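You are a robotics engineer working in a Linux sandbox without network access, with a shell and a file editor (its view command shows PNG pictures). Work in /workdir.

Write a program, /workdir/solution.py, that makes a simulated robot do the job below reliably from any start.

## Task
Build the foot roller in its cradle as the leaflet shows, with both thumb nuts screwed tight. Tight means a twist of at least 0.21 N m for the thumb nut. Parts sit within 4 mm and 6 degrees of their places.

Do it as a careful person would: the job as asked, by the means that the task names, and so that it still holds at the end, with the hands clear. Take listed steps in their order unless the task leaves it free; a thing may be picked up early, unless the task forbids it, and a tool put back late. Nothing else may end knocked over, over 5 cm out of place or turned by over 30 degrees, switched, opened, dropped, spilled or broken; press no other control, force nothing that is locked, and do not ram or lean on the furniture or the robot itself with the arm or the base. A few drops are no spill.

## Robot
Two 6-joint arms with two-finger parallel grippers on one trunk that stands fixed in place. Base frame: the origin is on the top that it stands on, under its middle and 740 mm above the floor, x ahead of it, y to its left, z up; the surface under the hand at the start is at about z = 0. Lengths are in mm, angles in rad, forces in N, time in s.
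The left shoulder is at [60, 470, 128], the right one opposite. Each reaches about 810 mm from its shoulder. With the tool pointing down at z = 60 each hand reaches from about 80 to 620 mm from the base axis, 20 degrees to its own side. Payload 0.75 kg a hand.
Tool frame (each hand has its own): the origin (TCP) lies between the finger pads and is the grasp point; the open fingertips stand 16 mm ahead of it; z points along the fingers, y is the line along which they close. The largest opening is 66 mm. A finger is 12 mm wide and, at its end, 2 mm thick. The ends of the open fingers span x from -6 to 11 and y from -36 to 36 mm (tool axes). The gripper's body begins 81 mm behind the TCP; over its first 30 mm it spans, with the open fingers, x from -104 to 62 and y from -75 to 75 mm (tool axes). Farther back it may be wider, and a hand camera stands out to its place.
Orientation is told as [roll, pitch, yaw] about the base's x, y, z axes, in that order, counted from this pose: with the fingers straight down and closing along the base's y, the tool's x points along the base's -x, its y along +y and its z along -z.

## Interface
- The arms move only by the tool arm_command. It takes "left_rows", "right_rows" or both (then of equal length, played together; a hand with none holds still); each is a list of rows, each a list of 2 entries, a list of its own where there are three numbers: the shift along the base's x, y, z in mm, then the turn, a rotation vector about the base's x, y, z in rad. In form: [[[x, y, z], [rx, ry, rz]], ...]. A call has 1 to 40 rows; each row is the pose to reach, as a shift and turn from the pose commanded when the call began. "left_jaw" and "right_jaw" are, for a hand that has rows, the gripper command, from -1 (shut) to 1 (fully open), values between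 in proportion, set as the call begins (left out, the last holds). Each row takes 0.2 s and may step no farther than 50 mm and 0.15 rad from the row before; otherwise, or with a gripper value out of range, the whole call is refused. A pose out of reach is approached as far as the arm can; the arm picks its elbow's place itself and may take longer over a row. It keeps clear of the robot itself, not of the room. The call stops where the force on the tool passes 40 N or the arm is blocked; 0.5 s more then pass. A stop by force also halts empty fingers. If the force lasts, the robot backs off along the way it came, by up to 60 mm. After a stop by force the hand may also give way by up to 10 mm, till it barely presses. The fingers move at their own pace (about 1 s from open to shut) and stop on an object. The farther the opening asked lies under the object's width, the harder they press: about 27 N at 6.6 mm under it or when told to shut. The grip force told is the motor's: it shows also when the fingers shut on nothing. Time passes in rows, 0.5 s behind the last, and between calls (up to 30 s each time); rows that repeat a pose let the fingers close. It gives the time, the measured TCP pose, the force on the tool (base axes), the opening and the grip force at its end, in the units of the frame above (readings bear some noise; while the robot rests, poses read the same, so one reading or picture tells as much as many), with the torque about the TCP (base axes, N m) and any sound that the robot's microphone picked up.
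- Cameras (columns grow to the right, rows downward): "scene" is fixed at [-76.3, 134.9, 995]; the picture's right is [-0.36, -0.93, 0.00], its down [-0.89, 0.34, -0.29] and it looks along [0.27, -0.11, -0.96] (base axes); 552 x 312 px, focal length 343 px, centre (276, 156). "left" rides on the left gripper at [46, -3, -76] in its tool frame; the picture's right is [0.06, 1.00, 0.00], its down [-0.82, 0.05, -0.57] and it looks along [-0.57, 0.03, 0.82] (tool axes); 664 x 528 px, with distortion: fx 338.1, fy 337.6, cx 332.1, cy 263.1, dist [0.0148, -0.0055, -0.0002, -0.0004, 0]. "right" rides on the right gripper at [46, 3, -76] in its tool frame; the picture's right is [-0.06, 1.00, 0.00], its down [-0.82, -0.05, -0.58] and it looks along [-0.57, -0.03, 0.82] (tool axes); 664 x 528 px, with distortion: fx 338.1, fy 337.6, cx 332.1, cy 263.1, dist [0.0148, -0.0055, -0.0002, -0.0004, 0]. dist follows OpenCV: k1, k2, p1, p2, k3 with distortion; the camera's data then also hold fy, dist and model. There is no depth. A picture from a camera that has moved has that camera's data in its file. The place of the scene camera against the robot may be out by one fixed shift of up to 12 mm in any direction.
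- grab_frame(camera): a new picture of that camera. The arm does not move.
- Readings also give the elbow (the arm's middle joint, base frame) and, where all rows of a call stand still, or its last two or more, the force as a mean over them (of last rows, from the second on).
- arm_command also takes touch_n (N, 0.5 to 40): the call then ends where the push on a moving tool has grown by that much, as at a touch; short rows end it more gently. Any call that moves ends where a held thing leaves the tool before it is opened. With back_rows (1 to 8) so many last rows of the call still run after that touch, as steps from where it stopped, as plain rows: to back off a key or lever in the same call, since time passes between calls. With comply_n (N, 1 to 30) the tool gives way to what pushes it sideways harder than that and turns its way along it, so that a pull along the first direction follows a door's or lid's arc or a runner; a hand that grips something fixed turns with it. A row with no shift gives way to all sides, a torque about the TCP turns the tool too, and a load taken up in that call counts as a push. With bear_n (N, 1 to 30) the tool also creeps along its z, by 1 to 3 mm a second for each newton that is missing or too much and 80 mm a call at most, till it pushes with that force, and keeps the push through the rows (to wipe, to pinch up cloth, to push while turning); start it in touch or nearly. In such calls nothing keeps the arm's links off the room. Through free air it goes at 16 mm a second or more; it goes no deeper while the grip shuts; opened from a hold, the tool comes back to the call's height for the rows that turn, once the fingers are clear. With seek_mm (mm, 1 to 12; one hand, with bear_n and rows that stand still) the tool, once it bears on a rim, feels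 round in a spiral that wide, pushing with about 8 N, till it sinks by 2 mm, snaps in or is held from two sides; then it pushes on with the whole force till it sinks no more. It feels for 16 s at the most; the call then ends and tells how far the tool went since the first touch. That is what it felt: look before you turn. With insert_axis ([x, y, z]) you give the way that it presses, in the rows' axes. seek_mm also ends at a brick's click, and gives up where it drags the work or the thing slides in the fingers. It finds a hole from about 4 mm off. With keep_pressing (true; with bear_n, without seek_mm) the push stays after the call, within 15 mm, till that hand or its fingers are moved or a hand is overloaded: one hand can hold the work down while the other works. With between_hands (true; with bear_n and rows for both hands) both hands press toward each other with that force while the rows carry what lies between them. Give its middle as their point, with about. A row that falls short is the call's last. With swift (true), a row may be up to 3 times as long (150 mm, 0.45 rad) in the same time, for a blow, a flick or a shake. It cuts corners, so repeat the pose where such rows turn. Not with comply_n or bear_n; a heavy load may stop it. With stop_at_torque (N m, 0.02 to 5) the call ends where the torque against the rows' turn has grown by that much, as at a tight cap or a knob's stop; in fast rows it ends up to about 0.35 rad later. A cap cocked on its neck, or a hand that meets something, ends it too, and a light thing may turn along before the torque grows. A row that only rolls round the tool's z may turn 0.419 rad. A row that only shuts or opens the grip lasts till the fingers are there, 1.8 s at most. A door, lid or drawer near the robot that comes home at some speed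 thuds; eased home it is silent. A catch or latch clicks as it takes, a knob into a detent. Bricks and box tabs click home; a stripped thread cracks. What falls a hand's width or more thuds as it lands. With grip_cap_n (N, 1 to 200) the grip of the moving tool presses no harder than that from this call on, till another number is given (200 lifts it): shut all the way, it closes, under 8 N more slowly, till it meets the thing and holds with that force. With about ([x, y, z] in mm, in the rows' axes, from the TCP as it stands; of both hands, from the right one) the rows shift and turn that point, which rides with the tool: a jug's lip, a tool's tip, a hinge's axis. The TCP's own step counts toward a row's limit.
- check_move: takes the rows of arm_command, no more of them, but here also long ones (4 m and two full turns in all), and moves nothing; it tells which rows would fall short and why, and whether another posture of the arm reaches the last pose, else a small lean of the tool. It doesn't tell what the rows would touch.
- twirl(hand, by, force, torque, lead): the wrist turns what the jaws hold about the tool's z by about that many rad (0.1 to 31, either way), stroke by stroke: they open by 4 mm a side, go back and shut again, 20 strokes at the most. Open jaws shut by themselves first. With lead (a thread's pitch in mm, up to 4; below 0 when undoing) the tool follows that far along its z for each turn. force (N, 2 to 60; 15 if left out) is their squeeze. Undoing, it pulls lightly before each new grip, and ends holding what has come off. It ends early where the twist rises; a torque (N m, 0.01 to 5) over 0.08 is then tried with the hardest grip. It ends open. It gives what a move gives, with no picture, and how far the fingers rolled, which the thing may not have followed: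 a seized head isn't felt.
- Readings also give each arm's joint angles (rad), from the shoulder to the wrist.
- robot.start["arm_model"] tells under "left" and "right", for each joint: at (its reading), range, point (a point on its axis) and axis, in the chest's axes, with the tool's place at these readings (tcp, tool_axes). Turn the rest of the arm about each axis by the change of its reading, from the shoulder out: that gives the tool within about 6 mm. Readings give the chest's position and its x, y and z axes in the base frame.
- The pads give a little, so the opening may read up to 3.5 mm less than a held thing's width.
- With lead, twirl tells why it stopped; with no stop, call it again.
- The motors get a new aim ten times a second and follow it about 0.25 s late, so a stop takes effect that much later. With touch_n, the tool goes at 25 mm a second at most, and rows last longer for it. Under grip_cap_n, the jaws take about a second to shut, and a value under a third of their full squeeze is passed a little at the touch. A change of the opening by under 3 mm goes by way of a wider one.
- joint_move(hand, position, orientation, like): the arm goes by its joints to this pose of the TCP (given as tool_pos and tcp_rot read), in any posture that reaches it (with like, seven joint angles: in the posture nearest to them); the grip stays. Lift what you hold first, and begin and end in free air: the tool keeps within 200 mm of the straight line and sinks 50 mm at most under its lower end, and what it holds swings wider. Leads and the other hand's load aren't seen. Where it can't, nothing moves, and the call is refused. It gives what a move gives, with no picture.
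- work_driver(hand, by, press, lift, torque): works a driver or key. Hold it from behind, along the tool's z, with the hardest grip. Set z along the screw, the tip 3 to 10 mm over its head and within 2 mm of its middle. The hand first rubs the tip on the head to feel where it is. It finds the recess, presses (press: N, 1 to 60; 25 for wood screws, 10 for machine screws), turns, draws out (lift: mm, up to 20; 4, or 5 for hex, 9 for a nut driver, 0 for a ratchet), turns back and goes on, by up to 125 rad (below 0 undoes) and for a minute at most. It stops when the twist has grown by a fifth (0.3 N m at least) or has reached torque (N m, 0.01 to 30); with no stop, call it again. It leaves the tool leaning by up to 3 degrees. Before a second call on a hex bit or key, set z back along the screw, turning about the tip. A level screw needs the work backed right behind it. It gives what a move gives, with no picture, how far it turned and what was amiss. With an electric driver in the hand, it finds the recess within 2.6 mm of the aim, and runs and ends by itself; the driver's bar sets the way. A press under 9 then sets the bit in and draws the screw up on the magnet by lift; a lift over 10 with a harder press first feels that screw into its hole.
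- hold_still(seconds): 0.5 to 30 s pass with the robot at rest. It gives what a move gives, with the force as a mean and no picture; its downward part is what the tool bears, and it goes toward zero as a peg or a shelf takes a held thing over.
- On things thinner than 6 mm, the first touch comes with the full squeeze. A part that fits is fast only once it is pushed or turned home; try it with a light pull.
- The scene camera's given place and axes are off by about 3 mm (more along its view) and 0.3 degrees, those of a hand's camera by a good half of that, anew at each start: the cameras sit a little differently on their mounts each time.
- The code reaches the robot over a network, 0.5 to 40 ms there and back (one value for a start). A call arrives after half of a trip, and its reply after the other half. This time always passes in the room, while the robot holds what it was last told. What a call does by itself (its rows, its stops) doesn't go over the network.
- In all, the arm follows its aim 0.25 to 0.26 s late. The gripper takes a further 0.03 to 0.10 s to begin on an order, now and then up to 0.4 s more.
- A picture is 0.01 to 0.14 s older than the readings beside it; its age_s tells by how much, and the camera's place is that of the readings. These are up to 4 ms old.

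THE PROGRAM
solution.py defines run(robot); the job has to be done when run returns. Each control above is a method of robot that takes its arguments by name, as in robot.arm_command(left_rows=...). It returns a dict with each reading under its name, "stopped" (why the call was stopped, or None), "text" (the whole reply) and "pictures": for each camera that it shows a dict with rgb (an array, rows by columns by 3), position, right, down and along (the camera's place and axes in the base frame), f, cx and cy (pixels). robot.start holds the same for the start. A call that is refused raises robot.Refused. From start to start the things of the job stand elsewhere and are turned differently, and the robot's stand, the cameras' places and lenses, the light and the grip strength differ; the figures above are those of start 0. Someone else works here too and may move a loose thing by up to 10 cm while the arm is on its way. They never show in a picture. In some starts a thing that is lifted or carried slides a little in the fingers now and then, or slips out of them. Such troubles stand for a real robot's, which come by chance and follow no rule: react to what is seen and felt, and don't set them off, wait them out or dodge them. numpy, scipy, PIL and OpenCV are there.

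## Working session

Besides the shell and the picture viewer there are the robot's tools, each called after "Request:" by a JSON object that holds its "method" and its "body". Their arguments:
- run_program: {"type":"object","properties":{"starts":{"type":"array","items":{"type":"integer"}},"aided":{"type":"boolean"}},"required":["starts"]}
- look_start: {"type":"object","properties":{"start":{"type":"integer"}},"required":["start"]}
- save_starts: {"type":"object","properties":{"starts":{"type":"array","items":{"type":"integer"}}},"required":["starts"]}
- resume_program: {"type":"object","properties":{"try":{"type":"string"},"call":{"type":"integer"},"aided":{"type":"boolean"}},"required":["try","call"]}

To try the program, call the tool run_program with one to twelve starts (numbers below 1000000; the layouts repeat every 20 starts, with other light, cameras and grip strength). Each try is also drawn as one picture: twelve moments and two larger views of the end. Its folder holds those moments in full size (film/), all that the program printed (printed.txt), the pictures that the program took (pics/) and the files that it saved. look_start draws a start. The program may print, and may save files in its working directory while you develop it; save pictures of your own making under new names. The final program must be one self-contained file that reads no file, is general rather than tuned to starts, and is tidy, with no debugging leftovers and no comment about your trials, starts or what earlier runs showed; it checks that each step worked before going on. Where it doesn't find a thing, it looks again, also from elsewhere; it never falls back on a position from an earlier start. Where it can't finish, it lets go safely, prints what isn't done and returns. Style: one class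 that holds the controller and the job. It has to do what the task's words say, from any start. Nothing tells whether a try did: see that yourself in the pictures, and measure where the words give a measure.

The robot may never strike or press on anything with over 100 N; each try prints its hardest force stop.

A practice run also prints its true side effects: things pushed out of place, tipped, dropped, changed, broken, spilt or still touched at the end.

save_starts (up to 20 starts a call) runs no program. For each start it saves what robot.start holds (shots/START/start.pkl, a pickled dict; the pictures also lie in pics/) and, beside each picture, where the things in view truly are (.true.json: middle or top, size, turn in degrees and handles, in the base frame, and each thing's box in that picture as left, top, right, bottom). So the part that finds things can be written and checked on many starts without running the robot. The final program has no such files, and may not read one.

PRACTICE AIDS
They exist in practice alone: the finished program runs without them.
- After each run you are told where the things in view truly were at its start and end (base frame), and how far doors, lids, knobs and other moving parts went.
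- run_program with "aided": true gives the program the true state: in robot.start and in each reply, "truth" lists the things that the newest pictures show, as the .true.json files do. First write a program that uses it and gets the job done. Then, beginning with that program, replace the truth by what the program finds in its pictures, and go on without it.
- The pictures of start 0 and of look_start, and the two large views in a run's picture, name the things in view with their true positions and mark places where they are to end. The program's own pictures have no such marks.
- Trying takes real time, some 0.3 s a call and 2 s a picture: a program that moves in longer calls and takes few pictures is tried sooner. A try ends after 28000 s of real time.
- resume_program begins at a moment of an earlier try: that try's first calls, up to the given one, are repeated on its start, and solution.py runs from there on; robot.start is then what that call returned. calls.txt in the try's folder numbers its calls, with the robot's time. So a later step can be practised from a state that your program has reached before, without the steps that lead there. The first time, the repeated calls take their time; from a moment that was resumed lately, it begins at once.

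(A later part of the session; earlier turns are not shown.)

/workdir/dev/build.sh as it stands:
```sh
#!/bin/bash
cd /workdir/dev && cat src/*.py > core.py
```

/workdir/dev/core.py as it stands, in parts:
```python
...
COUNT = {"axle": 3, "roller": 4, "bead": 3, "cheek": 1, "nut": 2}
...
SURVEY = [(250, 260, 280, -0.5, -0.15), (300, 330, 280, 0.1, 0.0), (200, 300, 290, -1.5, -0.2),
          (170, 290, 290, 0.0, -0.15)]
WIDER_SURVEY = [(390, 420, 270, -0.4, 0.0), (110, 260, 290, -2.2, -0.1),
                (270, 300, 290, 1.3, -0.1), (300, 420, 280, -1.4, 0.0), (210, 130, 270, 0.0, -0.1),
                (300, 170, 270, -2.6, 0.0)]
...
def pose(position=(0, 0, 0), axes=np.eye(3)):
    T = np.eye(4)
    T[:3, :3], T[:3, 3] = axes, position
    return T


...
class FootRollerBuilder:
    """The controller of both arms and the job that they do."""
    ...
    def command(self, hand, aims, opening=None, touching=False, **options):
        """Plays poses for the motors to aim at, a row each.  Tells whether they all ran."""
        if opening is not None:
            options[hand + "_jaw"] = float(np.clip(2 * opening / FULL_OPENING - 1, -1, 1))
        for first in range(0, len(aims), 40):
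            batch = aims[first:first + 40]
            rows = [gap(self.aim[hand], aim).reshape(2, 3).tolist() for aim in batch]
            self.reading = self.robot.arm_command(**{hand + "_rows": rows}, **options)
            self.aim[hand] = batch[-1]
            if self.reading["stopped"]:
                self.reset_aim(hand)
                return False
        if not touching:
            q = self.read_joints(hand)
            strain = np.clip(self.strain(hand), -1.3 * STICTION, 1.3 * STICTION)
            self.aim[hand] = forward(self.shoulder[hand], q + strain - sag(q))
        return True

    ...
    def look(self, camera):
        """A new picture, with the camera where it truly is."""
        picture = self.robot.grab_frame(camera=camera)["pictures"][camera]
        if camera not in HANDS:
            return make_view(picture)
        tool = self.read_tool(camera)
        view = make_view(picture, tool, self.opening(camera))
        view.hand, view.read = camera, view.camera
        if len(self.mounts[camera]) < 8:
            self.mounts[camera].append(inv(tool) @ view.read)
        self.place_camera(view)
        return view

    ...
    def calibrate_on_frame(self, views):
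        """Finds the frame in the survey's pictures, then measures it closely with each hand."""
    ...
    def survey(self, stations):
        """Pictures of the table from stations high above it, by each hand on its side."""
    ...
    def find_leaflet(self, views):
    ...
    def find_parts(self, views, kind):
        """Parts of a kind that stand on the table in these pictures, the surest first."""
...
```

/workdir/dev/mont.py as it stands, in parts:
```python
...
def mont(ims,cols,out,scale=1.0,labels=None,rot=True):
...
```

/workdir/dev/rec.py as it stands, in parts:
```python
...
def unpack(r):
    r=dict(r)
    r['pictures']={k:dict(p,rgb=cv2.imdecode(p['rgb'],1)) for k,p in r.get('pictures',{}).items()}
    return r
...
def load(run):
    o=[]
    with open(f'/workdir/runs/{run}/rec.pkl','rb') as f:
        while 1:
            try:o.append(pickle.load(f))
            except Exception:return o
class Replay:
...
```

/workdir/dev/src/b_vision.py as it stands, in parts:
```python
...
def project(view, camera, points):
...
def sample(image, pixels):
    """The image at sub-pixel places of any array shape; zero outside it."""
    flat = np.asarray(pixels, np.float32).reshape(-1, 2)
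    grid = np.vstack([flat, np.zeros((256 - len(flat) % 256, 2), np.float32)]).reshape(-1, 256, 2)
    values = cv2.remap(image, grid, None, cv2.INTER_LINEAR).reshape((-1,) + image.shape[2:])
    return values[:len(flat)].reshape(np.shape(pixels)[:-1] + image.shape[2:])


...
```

```bash
cd /workdir; cat dev/src/e_find.py; cat dev/rec.py dev/mont.py; cat solution.py
```

```text
    def frame_view_pose(self, hand, turn, height, lean):
        """A pose in reach from which the hand's camera has the frame just before the fingers."""
        middle = self.frame[:3, 3] + 40 * UP
        bearing = self.bearing(hand, middle)
        axes = tool_axes(bearing + SIDE[hand] * turn, lean)
        sight, camera = axes @ unit(np.array([-0.2, 0, 1])), axes @ self.mount(hand)[:3, 3]
        place = middle + sight * (height + camera[2] - middle[2]) / sight[2] - camera
        return self.within_reach(hand, pose(place, axes), 15)

    def calibrate_on_frame(self, views):
        """Finds the frame in the survey's pictures, then measures it closely with each hand."""
        spotted = [(view, fit) for view in views if (fit := self.spot_frame(view))]
        if not spotted:
            return False
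        best = max((fit for _, fit in spotted), key=lambda fit: fit.count)
        self.frame = flat_pose(*best.pose[:2, 3], heading(best.pose[:, 0]) % np.pi)
        for view, fit in spotted:
            self.note_sighting(view, fit.pose)
        self.calibrate()
        self.find_leaflet(views)
        for hand in HANDS:
            for turn, height, lean in ((0.0, 230, 0.0), (1.1, 215, 0.0), (2.0, 200, 0.0),
                                       (0.9, 195, 0.25), (0.2, 195, 0.4), (-0.6, 200, 0.1)):
                tool = self.frame_view_pose(hand, turn, height, lean)
                if self.room_for(hand, tool, FULL_OPENING, self.obstacles(hand)) < 25:
                    continue
                self.travel(hand, tool)
                view = self.look(hand)
                views.append(view)
                fit = self.spot_frame(view)
                if fit and self.note_sighting(view, fit.pose):
                    self.calibrate()
            self.park(hand)
        self.sightings = []
        for view in views:
            self.place_camera(view)
            self.note_sighting(view, self.frame)
        if any(sum(s.hand == hand for s in self.sightings) < 2 for hand in HANDS):
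            return False
        self.calibrate()
        return True

    # ---- Finding the things

    def survey(self, stations):
        """Pictures of the table from stations high above it, by each hand on its side."""
        views = []
        for hand in HANDS:
            for station in stations:
                tool = self.station(hand, station)
                if self.room_for(hand, tool, FULL_OPENING, self.obstacles(hand)) > 25:
                    self.travel(hand, tool)
                    views.append(self.look(hand))
            self.park(hand)
        return views

    def station(self, hand, station):
        x, y, z, yaw, lean = station
        return self.within_reach(hand, pose((x, SIDE[hand] * y, z),
                                            tool_axes(SIDE[hand] * yaw, lean)))

    def park(self, hand):
        tool = self.station(hand, PARKED)
        if norm(gap(self.tool(hand), tool)[:3]) > 30:
            self.travel(hand, tool)

    def merged_map(self, views, name, width, height, masks):
        """The top-down map of a colour, as the mean over the pictures that show each place."""
        maps = sum(top_down(view, np.dstack([likeness(view, name, width) * mask, mask]), height)
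                   for view, mask in zip(views, masks))
        return maps[..., 0] / np.maximum(maps[..., 1], 1)

    def find_leaflet(self, views):
        for view in views:
            self.place_camera(view)
        paper = self.merged_map(views, "paper", 0.13, 0, [view.free for view in views])
        (score, found), = best_matches([paper], leaflet_pattern, 250, np.arange(-0.8, 0.81, 0.04))
        if score > 0.3:
            self.leaflet = found
        return score

    def open_table(self, view, with_holder=True):
        """The mask of a picture's parts that show none of the frame, leaflet and holder."""
        mask = view.free.copy()
        hulls = [slab_corners(self.frame, CRADLE_HALF, 16)]
        hulls += [slab_corners(self.frame @ pose((x, 0, 0)), (8, 8), STUD_TOP)
                  for x in (-POST_AT, POST_AT)]
        hulls += [slab_corners(part.pose, part_boxes(part.kind)[0, 1], HEIGHT[part.kind])
                  for part in self.built]
        if self.leaflet is not None:
            hulls.append(apply(self.leaflet, [(k * LEAFLET_LEAN, y * LEAFLET_WIDTH / 2,
                                               k * LEAFLET_HEIGHT)
                                              for k in (0, 1) for y in (-1, 1)]))
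        if with_holder and self.holder is not None:
            hulls.append(slab_corners(self.holder, HOLDER_HALF, HOLDER_TOP))
            hulls += [slab_corners(part.pose, (6, 6), AXLE_LENGTH)
                      for part in self.loose if part.kind == "axle"]
        for hull in hulls:
            blank(mask, view, view.camera, hull, margin=2)
        return mask

    def find_holder(self, views):
        """Finds the holder and tells which axles stand in it."""
        masks = [self.open_table(view, with_holder=False) for view in views]
        wood = self.merged_map(views, "holder", 0.15, HOLDER_TOP, masks)
        (score, guess), = best_matches([wood], slab_pattern(HOLDER_HALF), 105,
                                       np.arange(0, np.pi, 0.06))
        if score < 0.3:
            return []
        self.holder = fit_outline(views, holder_outline, guess, (5, 5, 0.3, 0.002, 0.002, 0.08),
                                  (8, 5, 3)).pose
        axles = []
        for k in (-1, 0, 1):
            guess = self.holder @ pose((k * HOLDER_PITCH, 0, HOLDER_FLOOR))
            fit = fit_outline(views, part_outline("axle"), guess, (2, 2, 0.3, 0.01, 0.01, 0.001),
                              (8, 5, 3), slack=2.0)
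            if fit.share > 0.3:
                axles.append(SimpleNamespace(kind="axle", pose=fit.pose, score=fit.share))
        return axles

    def find_parts(self, views, kind):
        """Parts of a kind that stand on the table in these pictures, the surest first."""
        if kind == "axle":
            return self.find_holder(views)
        seen = []
        for view in views:
            like = likeness(view, kind, 0.24) * self.open_table(view)
            maps = [top_down(view, like, HEIGHT[kind])]
            if kind == "cheek":
                guesses = best_matches(maps, slab_pattern(CHEEK_HALF), 125,
                                       np.arange(0, np.pi, 0.08))
            else:
                guesses = best_matches(maps, disc_pattern(kind), 27, count=8)
            for score, guess in guesses:
                if score > 0.25 and (part := self.confirm_part(view, kind, guess)):
                    seen.append(part)
        parts = []
        for part in sorted(seen, key=lambda part: -part.score):
            same = [p for p in parts if norm(gap(p.pose, part.pose)[:2]) < 26]
            if same:
                same[0].score += part.score
            else:
                parts.append(part)
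        return sorted(parts, key=lambda part: -part.score)

    def confirm_part(self, view, kind, guess):
        """The part, if its outline fits the picture near the guess."""
        distance = norm(guess[:3, 3] - view.camera[:3, 3])
        fit = fit_outline([view], part_outline(kind), guess,
                          (6, 6, 1.0, 0.003, 0.003, 0.1 if kind == "cheek" else 0.001),
                          [int(reach * 250 / distance) + 2 for reach in (7, 4, 2, 1)],
                          slack=0.7 + 150 / distance)
        if fit.count < 35 or fit.share < 0.6:
            return None
        return SimpleNamespace(kind=kind, pose=fit.pose, share=fit.share, count=fit.count,
                               score=(fit.share - 0.5) * min(1, fit.count / 60) * 300 / distance)

    # ---- Keeping clear

    def obstacles(self, hand, without=()):
        """Everything known that this hand must not touch."""
        other = self.tool(OTHER[hand])
        balls = [mast_balls(), [(*self.shoulder[hand][:2], 20, 85)],
                 placed_balls(other, np.array([(0, 0, -20, 50), (0, 40, -95, 50), (0, -40, -95, 50),
                                               (-75, 0, -118, 50), (0, 0, -190, 55)], float))]
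        for T, own in ((self.frame, frame_balls), (self.leaflet, leaflet_balls),
                       (self.holder, lambda: slab_balls(HOLDER_HALF, HOLDER_TOP))):
            if T is not None:
                balls.append(placed_balls(T, own()))
        balls += [placed_balls(part.pose, part_balls(part.kind)) for part in self.loose + self.built
                  if not any(part is other_part for other_part in without)]
        return np.concatenate(balls)

    def room_for(self, hand, tool, opening, balls):
        """The clearance that the hand, and what it holds, would have at a pose."""
        room, held = clearance(hand_boxes(opening), tool, balls), self.held[hand]
        if held:
            room = min(room, clearance(part_boxes(held.kind), tool @ held.in_tool, balls))
        return room

    def within_reach(self, hand, tool, spare=4.0):
        """The pose, leant outward and drawn in as far as the arm's length demands."""
        outward = unit((tool[:3, 3] - self.shoulder[hand]) * (1, 1, 0))
        for _ in range(40):
            if stretch(self.shoulder[hand], tool) < WRIST_SPAN[1] - spare:
                break
            tool = nudged(tool, np.r_[-1.5 * outward, 0.02 * np.cross(outward, UP)])
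        return tool

    def swing(self, hand, start, goal, height, pull):
        """Poses along an arc round the shoulder at a height, drawn in by pull at its middle."""
        centre = self.shoulder[hand] * (1, 1, 0)
        ends = []
        for tool in (start, goal):
            bearing = self.bearing(hand, tool[:3, 3])
            turn = rot(-bearing * UP) @ tool[:3, :3] @ FINGERS_DOWN
            lean = np.cross(UP, turn[:, 2])
            lean = unit(lean) * tilt(turn)
            spin = heading((rot(-lean) @ turn)[:, 0])
            ends.append(np.r_[bearing, norm((tool[:3, 3] - centre)[:2]), spin, lean])
        change = ends[1] - ends[0]
        count = int(max(norm(gap(start, goal)[:2]) / 24, norm(change[2:]) / 0.115)) + 2
        path = []
        for share in np.linspace(0, 1, count):
            bearing, radius, spin, *lean = ends[0] + share * change
            radius = max(radius - pull * np.sin(np.pi * share) ** 2, min(radius, 170))
            turn = rot(bearing * UP)
            path.append(self.within_reach(hand, pose(
                centre + turn @ (radius, 0, height), turn @ rot(lean) @ tool_axes(spin))))
        return path

    def travel(self, hand, goal, opening=None):
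        """Up, over and down to a pose, by the lowest way that is well clear of everything."""
        start, balls = self.tool(hand), self.obstacles(hand)
        width = max(self.opening(hand), opening or 0)
        lowest = min(start[2, 3], goal[2, 3]) if norm(gap(start, goal)[:2]) < 1 else max(
            start[2, 3], goal[2, 3])
        best = None
        for rise, pull in [(rise, pull) for pull in (0, 70) for rise in range(0, 240, 20)]:
            if rise and lowest + rise > 320:
                continue
            path = self.swing(hand, start, goal, lowest + rise, pull)
            room = min(self.room_for(hand, tool, width, balls) for tool in path)
            if best is None or room > best[0] + 2:
                best = room, path
            if room > min(18, 6 + norm(gap(start, goal)[:3]) / 4):
                break
        return self.move(hand, *best[1], goal, opening=opening)

"""dev: record / replay proxy"""
import pickle,time,cv2,numpy as np
def pack(r):
    r=dict(r)
    r['pictures']={k:dict(p,rgb=cv2.imencode('.png',np.asarray(p['rgb']))[1]) for k,p in r.get('pictures',{}).items()}
    return r
def unpack(r):
    r=dict(r)
    r['pictures']={k:dict(p,rgb=cv2.imdecode(p['rgb'],1)) for k,p in r.get('pictures',{}).items()}
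    return r
class Rec:
    def __init__(s,robot):
        s.r=robot;s.start=robot.start;s.Refused=robot.Refused;s.f=open('rec.pkl','wb');s.n=0;s.truth=robot.start.get('truth')
        pickle.dump(('start',{},pack(robot.start)),s.f)
    def __getattr__(s,name):
        def call(**k):
            s.n+=1
            r=getattr(s.r,name)(**k);pickle.dump((name,k,pack(r)),s.f);s.f.flush();s.truth=r.get('truth');return r
        return call
def load(run):
    o=[]
    with open(f'/workdir/runs/{run}/rec.pkl','rb') as f:
        while 1:
            try:o.append(pickle.load(f))
            except Exception:return o
class Replay:
    class Refused(Exception):pass
    def __init__(s,run):
        s.log=load(run);s.start=unpack(s.log[0][2]);s.n=0;s.truth=s.start.get('truth')
    def __getattr__(s,name):
        def call(**k):
            s.n+=1
            if s.n>=len(s.log):raise EOFError
            n,kk,r=s.log[s.n]
            assert n==name,(s.n,n,name)
            s.truth=r.get('truth');return unpack(r)
        return call
import numpy as np, cv2
def mont(ims,cols,out,scale=1.0,labels=None,rot=True):
    ims=[np.ascontiguousarray(i[::-1,::-1]) if rot else i.copy() for i in ims]
    ims=[cv2.resize(i,None,fx=scale,fy=scale,interpolation=cv2.INTER_AREA if scale<1 else cv2.INTER_CUBIC) for i in ims]
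    h=max(i.shape[0] for i in ims);w=max(i.shape[1] for i in ims)
    rows=(len(ims)+cols-1)//cols
    W=np.zeros((h*rows,w*cols,3),np.uint8)
    for k,i in enumerate(ims):
        cv2.putText(i,str(labels[k] if labels is not None else k),(4,16),0,0.5,(255,255,0),1)
        W[k//cols*h:k//cols*h+i.shape[0],k%cols*w:k%cols*w+i.shape[1]]=i
    cv2.imwrite(out,W[...,::-1])
import sys; sys.path.insert(0,'/workdir/dev')
from core import *
from rec import *
def run(robot):
    t=time.time()
    b=FootRollerBuilder(Rec(robot))
    views=b.survey(SURVEY)
    ok=b.calibrate_on_frame(views)
    b.find_leaflet(views)
    views+=b.survey(WIDER_SURVEY)
    b.look('scene')
    print(ok,len(b.sightings),b.calibrate().max().round(1),b.frame[:2,3].round(1),b.leaflet[:2,3],round(time.time()-t),b.reading['time'])
```

View /workdir/start0/pics/000_scene.png

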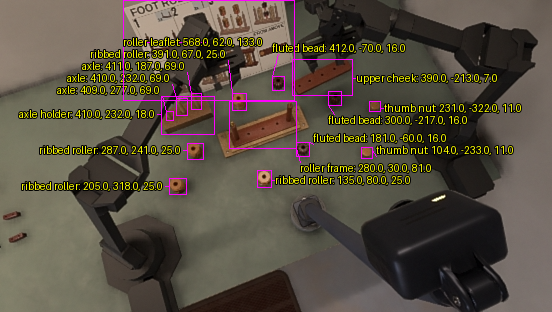

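```bash
cd /workdir/dev; ./build.sh; cat > t9.py <<'EOF'
import sys,time,pickle
from core import *
from rec import *
def setup(run):
    r=Replay(run)
    b=FootRollerBuilder(r)
    views=b.survey(SURVEY)
    ok=b.calibrate_on_frame(views)
    b.find_leaflet(views)
    n=len(views)
    views+=b.survey(WIDER_SURVEY)
    return r,b,views,n
if __name__=='__main__':
    t=time.time()
    r,b,views,n=setup('006_start3')
    print(time.time()-t,n,len(views))
    for t in r.truth: print(t)
EOF
python t9.py
```

```text
17.436696767807007 20 32
{'name': 'upper cheek', 'centre': [314.0, -298.0, 7.0], 'size': [200.0, 48.0, 14.0], 'yaw': -87.0, 'tilt': 0, 'foot_top_z': [0.0, 14.0]}
{'name': 'axle', 'centre': [257.0, 224.0, 69.0], 'size': [12.0, 12.0, 125.0], 'yaw': -108.0, 'tilt': 0, 'foot_top_z': [6.0, 131.0]}
{'name': 'axle', 'centre': [243.0, 181.0, 69.0], 'size': [12.0, 12.0, 125.0], 'yaw': -108.0, 'tilt': 0, 'foot_top_z': [6.0, 131.0]}
{'name': 'axle', 'centre': [229.0, 138.0, 69.0], 'size': [12.0, 12.0, 125.0], 'yaw': -108.0, 'tilt': 0, 'foot_top_z': [6.0, 131.0]}
{'name': 'ribbed roller', 'centre': [266.0, 23.0, 25.0], 'size': [37.0, 37.0, 49.0], 'yaw': 90.0, 'tilt': 0, 'foot_top_z': [0.0, 49.0]}
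{'name': 'ribbed roller', 'centre': [98.0, 106.0, 25.0], 'size': [37.0, 37.0, 49.0], 'yaw': -99.0, 'tilt': 0, 'foot_top_z': [0.0, 49.0]}
{'name': 'ribbed roller', 'centre': [26.0, 249.0, 25.0], 'size': [37.0, 37.0, 49.0], 'yaw': 84.0, 'tilt': 0, 'foot_top_z': [0.0, 49.0]}
{'name': 'ribbed roller', 'centre': [147.0, 234.0, 25.0], 'size': [37.0, 37.0, 49.0], 'yaw': 55.0, 'tilt': 0, 'foot_top_z': [0.0, 49.0]}
{'name': 'fluted bead', 'centre': [287.0, -94.0, 16.0], 'size': [37.0, 37.0, 33.0], 'yaw': 160.0, 'tilt': 0, 'foot_top_z': [0.0, 33.0]}
{'name': 'fluted bead', 'centre': [227.0, -372.0, 16.0], 'size': [37.0, 37.0, 33.0], 'yaw': 150.0, 'tilt': 0, 'foot_top_z': [0.0, 33.0]}
{'name': 'fluted bead', 'centre': [234.0, -269.0, 16.0], 'size': [37.0, 37.0, 33.0], 'yaw': 98.0, 'tilt': 0, 'foot_top_z': [0.0, 33.0]}
{'name': 'thumb nut', 'centre': [167.0, -303.0, 11.0], 'size': [30.0, 30.0, 21.0], 'yaw': -23.0, 'tilt': 0, 'foot_top_z': [0.0, 21.0]}
{'name': 'thumb nut', 'centre': [226.0, -491.0, 11.0], 'size': [30.0, 30.0, 21.0], 'yaw': -75.0, 'tilt': 0, 'foot_top_z': [0.0, 21.0]}
{'name': 'axle holder', 'centre': [243.0, 181.0, 18.0], 'size': [150.0, 60.0, 36.0], 'yaw': -108.0, 'tilt': 0, 'foot_top_z': [0.0, 36.0]}
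{'name': 'roller frame', 'centre': [180.0, -70.0, 81.0], 'size': [200.0, 48.0, 137.0], 'yaw': -90.0, 'tilt': 0, 'foot_top_z': [12.0, 149.0]}
{'name': 'roller leaflet', 'centre': [463.0, -69.0, 133.0], 'size': [420.0, 193.0, 265.0], 'yaw': -89.0, 'tilt': 0, 'foot_top_z': [0.0, 265.0]}
```

```bash
cd /workdir/dev; cat > t10.py <<'EOF'
import sys,time,pickle,os
from core import *
from rec import *
from t9 import setup
NAMES={'axle':'axle','roller':'ribbed roller','bead':'fluted bead','nut':'thumb nut','cheek':'upper cheek'}
def cached(s):
    f=f'/workdir/dev/cache_{s}.pkl'
    run=f'006_start{s}'
    if not os.path.exists(f):
        r,b,views,n=setup(run)
        d={k:v for k,v in b.__dict__.items() if k not in('robot',)}
        d['reading']={k:v for k,v in d['reading'].items() if k!='pictures'}
        pickle.dump((d,n,r.truth),open(f,'wb'))
    d,n,truth=pickle.load(open(f,'rb'))
    log=load(run)
    class R: start=unpack(log[0][2])
    b=FootRollerBuilder(R);b.__dict__.update(d)
    views=[]
    for name,k,r in log:
        if name=='grab_frame' and k['camera']!='scene':
            R.grab_frame=staticmethod(lambda camera:unpack(r))
            views.append(b.look(k['camera']))
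        elif name=='arm_command': b.reading=r
    return b,views,n,truth
if __name__=='__main__':
  for s in map(int,sys.argv[1:]):
    b,views,n,truth=cached(s)
    for vs in (views[:n],views):
      b.loose=[];b.holder=None
      print('start',s,len(vs))
      for kind in COUNT:
        t=time.time()
        ps=b.find_parts(vs,kind)
        if kind=='axle':b.loose+=ps
        T=np.array([t_['centre'][:2] for t_ in truth if t_['name']==NAMES[kind]])
        print(' ',kind,'%.1fs'%(time.time()-t),[(round(p.score,2),round(norm(T-p.pose[:2,3],axis=1).min(),1)) if norm(T-p.pose[:2,3],axis=1).min()<15 else (round(p.score,2),'X',p.pose[:2,3].round().tolist()) for p in ps].__repr__().replace('np.float64',''), 'MISS' ,[t.tolist() for t in T if not any(norm(t-p.pose[:2,3])<15 for p in ps)])
EOF
(python t10.py 3 17 18 2 > /tmp/a.txt 2>&1 & python t10.py 15 11 4 9 > /tmp/b.txt 2>&1; wait; cat /tmp/a.txt /tmp/b.txt)
```

```text
start 3 20
  axle 1.4s [(0.32, (2.8)), (0.32, (3.8)), (0.46, (4.0))] MISS []
  roller 1.2s [((3.37), (3.9)), ((2.6), (3.1)), ((1.52), (2.3)), ((0.85), (0.6))] MISS []
  bead 1.3s [((3.7), (4.7)), ((2.5), (5.8)), ((1.48), (6.6))] MISS []
  cheek 5.1s [((2.57), (6.8))] MISS []
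  nut 1.8s [((0.68), (7.1)), ((0.67), (6.5))] MISS []
start 3 32
  axle 1.9s [(0.32, (2.4)), (0.31, (3.2)), (0.41, (3.1))] MISS []
  roller 1.8s [((4.29), (3.9)), ((3.48), (3.1)), ((1.99), (2.3)), ((1.44), (1.0))] MISS []
  bead 1.8s [((4.93), (4.7)), ((3.58), (5.8)), ((2.57), (6.3))] MISS []
  cheek 8.0s [((3.54), (6.8))] MISS []
  nut 2.8s [((1.01), (6.2)), ((0.88), (7.1))] MISS []
start 17 20
  axle 1.2s [(0.39, (6.2)), (0.33, (7.2)), (0.41, (7.2))] MISS []
  roller 1.1s [((3.58), (4.8)), ((2.63), (4.5)), ((1.07), (5.8)), ((0.5), (6.0))] MISS []
  bead 1.1s [((1.84), (4.5)), ((1.7), (1.1)), ((1.14), (2.2))] MISS []
  cheek 5.0s [((1.46), (3.8))] MISS []
  nut 1.7s [((0.6), (3.4)), ((0.39), (2.9))] MISS []
start 17 32
  axle 1.7s [(0.38, (6.1)), (0.33, (6.8)), (0.36, (6.3))] MISS []
  roller 1.8s [((4.98), (4.8)), ((4.16), (4.5)), ((2.17), (5.7)), ((1.07), (5.7))] MISS []
  bead 1.6s [((2.64), (4.7)), ((2.6), (1.1)), ((2.15), (2.2))] MISS []
  cheek 7.9s [((1.7), (3.8))] MISS []
  nut 2.7s [((0.65), (3.4)), ((0.6), (2.9))] MISS []
start 18 20
  axle 1.2s [(0.44, (6.3)), (0.43, (6.9)), (0.48, (6.7))] MISS []
  roller 1.0s [((2.03), (5.9)), ((1.01), (5.1)), ((1.01), (4.4)), ((0.86), (8.1))] MISS []
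  bead 1.1s [((3.59), (5.2)), ((2.77), (5.3)), ((0.78), (2.8))] MISS []
  cheek 4.9s [((1.7), (5.8))] MISS []
  nut 1.7s [((0.99), (6.3)), ((0.27), (4.8))] MISS []
start 18 32
  axle 1.7s [(0.43, (6.2)), (0.41, (7.2)), (0.52, (6.5))] MISS []
  roller 1.6s [((3.28), (6.4)), ((1.93), (4.4)), ((1.92), (5.1)), ((1.55), (8.0))] MISS []
  bead 1.7s [((4.54), (5.2)), ((3.81), (5.3)), ((1.85), (2.9))] MISS []
  cheek 7.9s [((2.64), (5.8))] MISS []
  nut 2.4s [((1.13), (6.3)), ((0.42), (4.8))] MISS []
start 2 20
  axle 1.2s [(0.47, 'X', [451.0, 182.0]), (0.46, (3.5)), (0.48, (3.6))] MISS []
  roller 1.2s [((1.95), (5.2)), ((1.73), (7.1)), ((1.45), (6.1)), ((1.26), (5.5))] MISS []
  bead 1.1s [((3.39), (5.1)), ((0.88), (4.6)), ((0.74), (5.7))] MISS []
  cheek 4.7s [((2.15), (5.8)), ((0.06), 'X', [464.0, -273.0])] MISS []
  nut 1.6s [((1.3), (4.7)), ((0.23), (6.4))] MISS []
start 2 32
  axle 1.6s [(0.44, 'X', [451.0, 182.0]), (0.43, (3.9)), (0.46, (3.6))] MISS []
  roller 1.9s [((3.67), (5.2)), ((2.29), (8.3)), ((2.19), (6.7)), ((1.84), (4.8))] MISS []
  bead 1.8s [((4.1), (5.1)), ((2.02), (4.6)), ((1.72), (5.7))] MISS []
  cheek 7.6s [((3.33), (5.8)), ((0.06), 'X', [464.0, -273.0])] MISS []
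  nut 2.6s [((1.64), (4.7)), ((0.38), (6.4)), ((0.05), 'X', [633.0, 336.0])] MISS []
start 15 20
  axle 1.5s [(0.37, (1.8)), (0.5, (1.8)), (0.53, (1.0))] MISS []
  roller 1.3s [((2.08), (2.2)), ((2.04), (2.4)), ((1.78), (2.6)), ((1.72), (2.5))] MISS []
  bead 1.0s [((1.07), (2.4)), ((0.74), (1.8)), ((0.72), (1.5))] MISS []
  cheek 5.1s [((0.34), (2.0))] MISS []
  nut 1.7s [((2.22), (1.6)), ((1.08), (1.1))] MISS []
start 15 32
  axle 1.8s [(0.39, (2.0)), (0.48, (1.1)), (0.5, (0.7))] MISS []
  roller 1.9s [((3.8), (2.0)), ((3.29), (2.6)), ((3.26), (2.4)), ((2.14), (0.9))] MISS []
  bead 1.6s [((1.7), (1.7)), ((1.51), (2.5)), ((1.48), (1.2))] MISS []
  cheek 7.9s [((1.01), (2.2))] MISS []
  nut 2.7s [((2.5), (1.6)), ((1.3), (1.1)), ((0.09), 'X', [234.0, -239.0])] MISS []
start 11 20
  axle 1.2s [(0.4, (3.9)), (0.42, 'X', [413.0, 275.0]), (0.51, 'X', [418.0, 320.0])] MISS []
  roller 1.5s [((4.36), (2.4)), ((3.29), (2.9)), ((3.23), (1.3)), ((0.53), (3.5))] MISS []
  bead 1.1s [((3.08), (2.5)), ((1.03), (4.8)), ((0.35), (3.3))] MISS []
  cheek 5.0s [((2.18), (4.6))] MISS []
  nut 1.9s [((0.69), (2.2)), ((0.27), (3.3))] MISS []
start 11 32
  axle 1.6s [(0.38, (3.4)), (0.39, 'X', [412.0, 275.0]), (0.42, 'X', [418.0, 320.0])] MISS []
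  roller 2.2s [((5.96), (2.4)), ((4.44), (1.3)), ((4.2), (2.9)), ((1.35), (5.4))] MISS []
  bead 1.8s [((4.19), (2.5)), ((2.04), (4.8)), ((1.05), (2.7))] MISS []
  cheek 8.0s [((3.42), (4.6))] MISS []
  nut 2.9s [((0.88), (2.2)), ((0.39), (3.3))] MISS []
start 4 20
  axle 1.3s [(0.34, (3.3)), (0.32, (4.9)), (0.44, (6.5))] MISS []
  roller 1.1s [((2.2), (3.8)), ((1.24), (4.8)), ((1.16), (4.8)), ((0.9), (5.7))] MISS []
  bead 1.2s [((1.83), (1.7)), ((1.8), (0.6)), ((1.58), (2.2))] MISS []
  cheek 5.0s [((3.75), (1.8))] MISS []
  nut 1.7s [((0.93), (3.0)), ((0.78), (0.9))] MISS []
start 4 32
  axle 1.7s [(0.38, (3.4)), (0.33, (3.9)), (0.42, (6.7))] MISS []
  roller 1.8s [((3.46), (4.7)), ((2.1), (5.0)), ((1.98), (4.2)), ((1.97), (5.5))] MISS []
  bead 2.0s [((2.86), (1.6)), ((2.61), (0.6)), ((2.59), (1.7))] MISS []
  cheek 8.0s [((5.27), (1.8))] MISS []
  nut 2.5s [((1.08), (3.0)), ((0.81), (0.9))] MISS []
start 9 20
  axle 1.2s [(0.33, (2.0)), (0.41, 'X', [381.0, 307.0])] MISS [[370.0, 262.0]]
  roller 1.2s [((4.43), (0.5)), ((2.62), (1.8)), ((2.54), (1.5)), ((1.57), (2.5))] MISS []
  bead 1.1s [((2.65), (0.4)), ((1.72), (1.8)), ((0.63), (1.7))] MISS []
  cheek 4.8s [((2.47), (1.2))] MISS []
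  nut 1.7s [((0.09), (3.1)), ((0.07), (2.7))] MISS []
start 9 32
  axle 1.8s [(0.32, (2.1)), (0.36, 'X', [381.0, 307.0])] MISS [[370.0, 262.0]]
  roller 1.9s [((5.77), (0.5)), ((4.43), (2.4)), ((3.84), (1.5)), ((2.6), (2.5))] MISS []
  bead 1.8s [((3.83), (0.4)), ((2.68), (2.1)), ((1.41), (1.7))] MISS []
  cheek 7.6s [((4.04), (1.2))] MISS []
  nut 2.7s [((0.26), (3.1)), ((0.12), (2.7))] MISS []
```

```bash
cd /workdir/dev; cat > t11.py <<'EOF'
import sys
from t10 import *
from mont import mont
ims=[]
for s in (9,3,15):
    b,views,n,truth=cached(s)
    for t in truth:
        if t['name']!='thumb nut':continue
        c=np.array(t['centre'])
        cand=[]
        for v in views:
            p=project(v,v.camera,c)
            if 40<p[0]<620 and 40<p[1]<490 and sample(v.free,p[None])[0]>.99: cand.append((norm(c-v.camera[:3,3]),v,p))
        cand.sort(key=lambda x:x[0])
        for d,v,p in cand[:3]:
            x,y=p.astype(int)
            ims.append((v.light[y-36:y+36,x-36:x+36]**(1/2.2)*255).astype(np.uint8))
mont(ims,6,'/workdir/pics/h.png',2.5)
EOF
python t11.py
```

```text
(no output)
```

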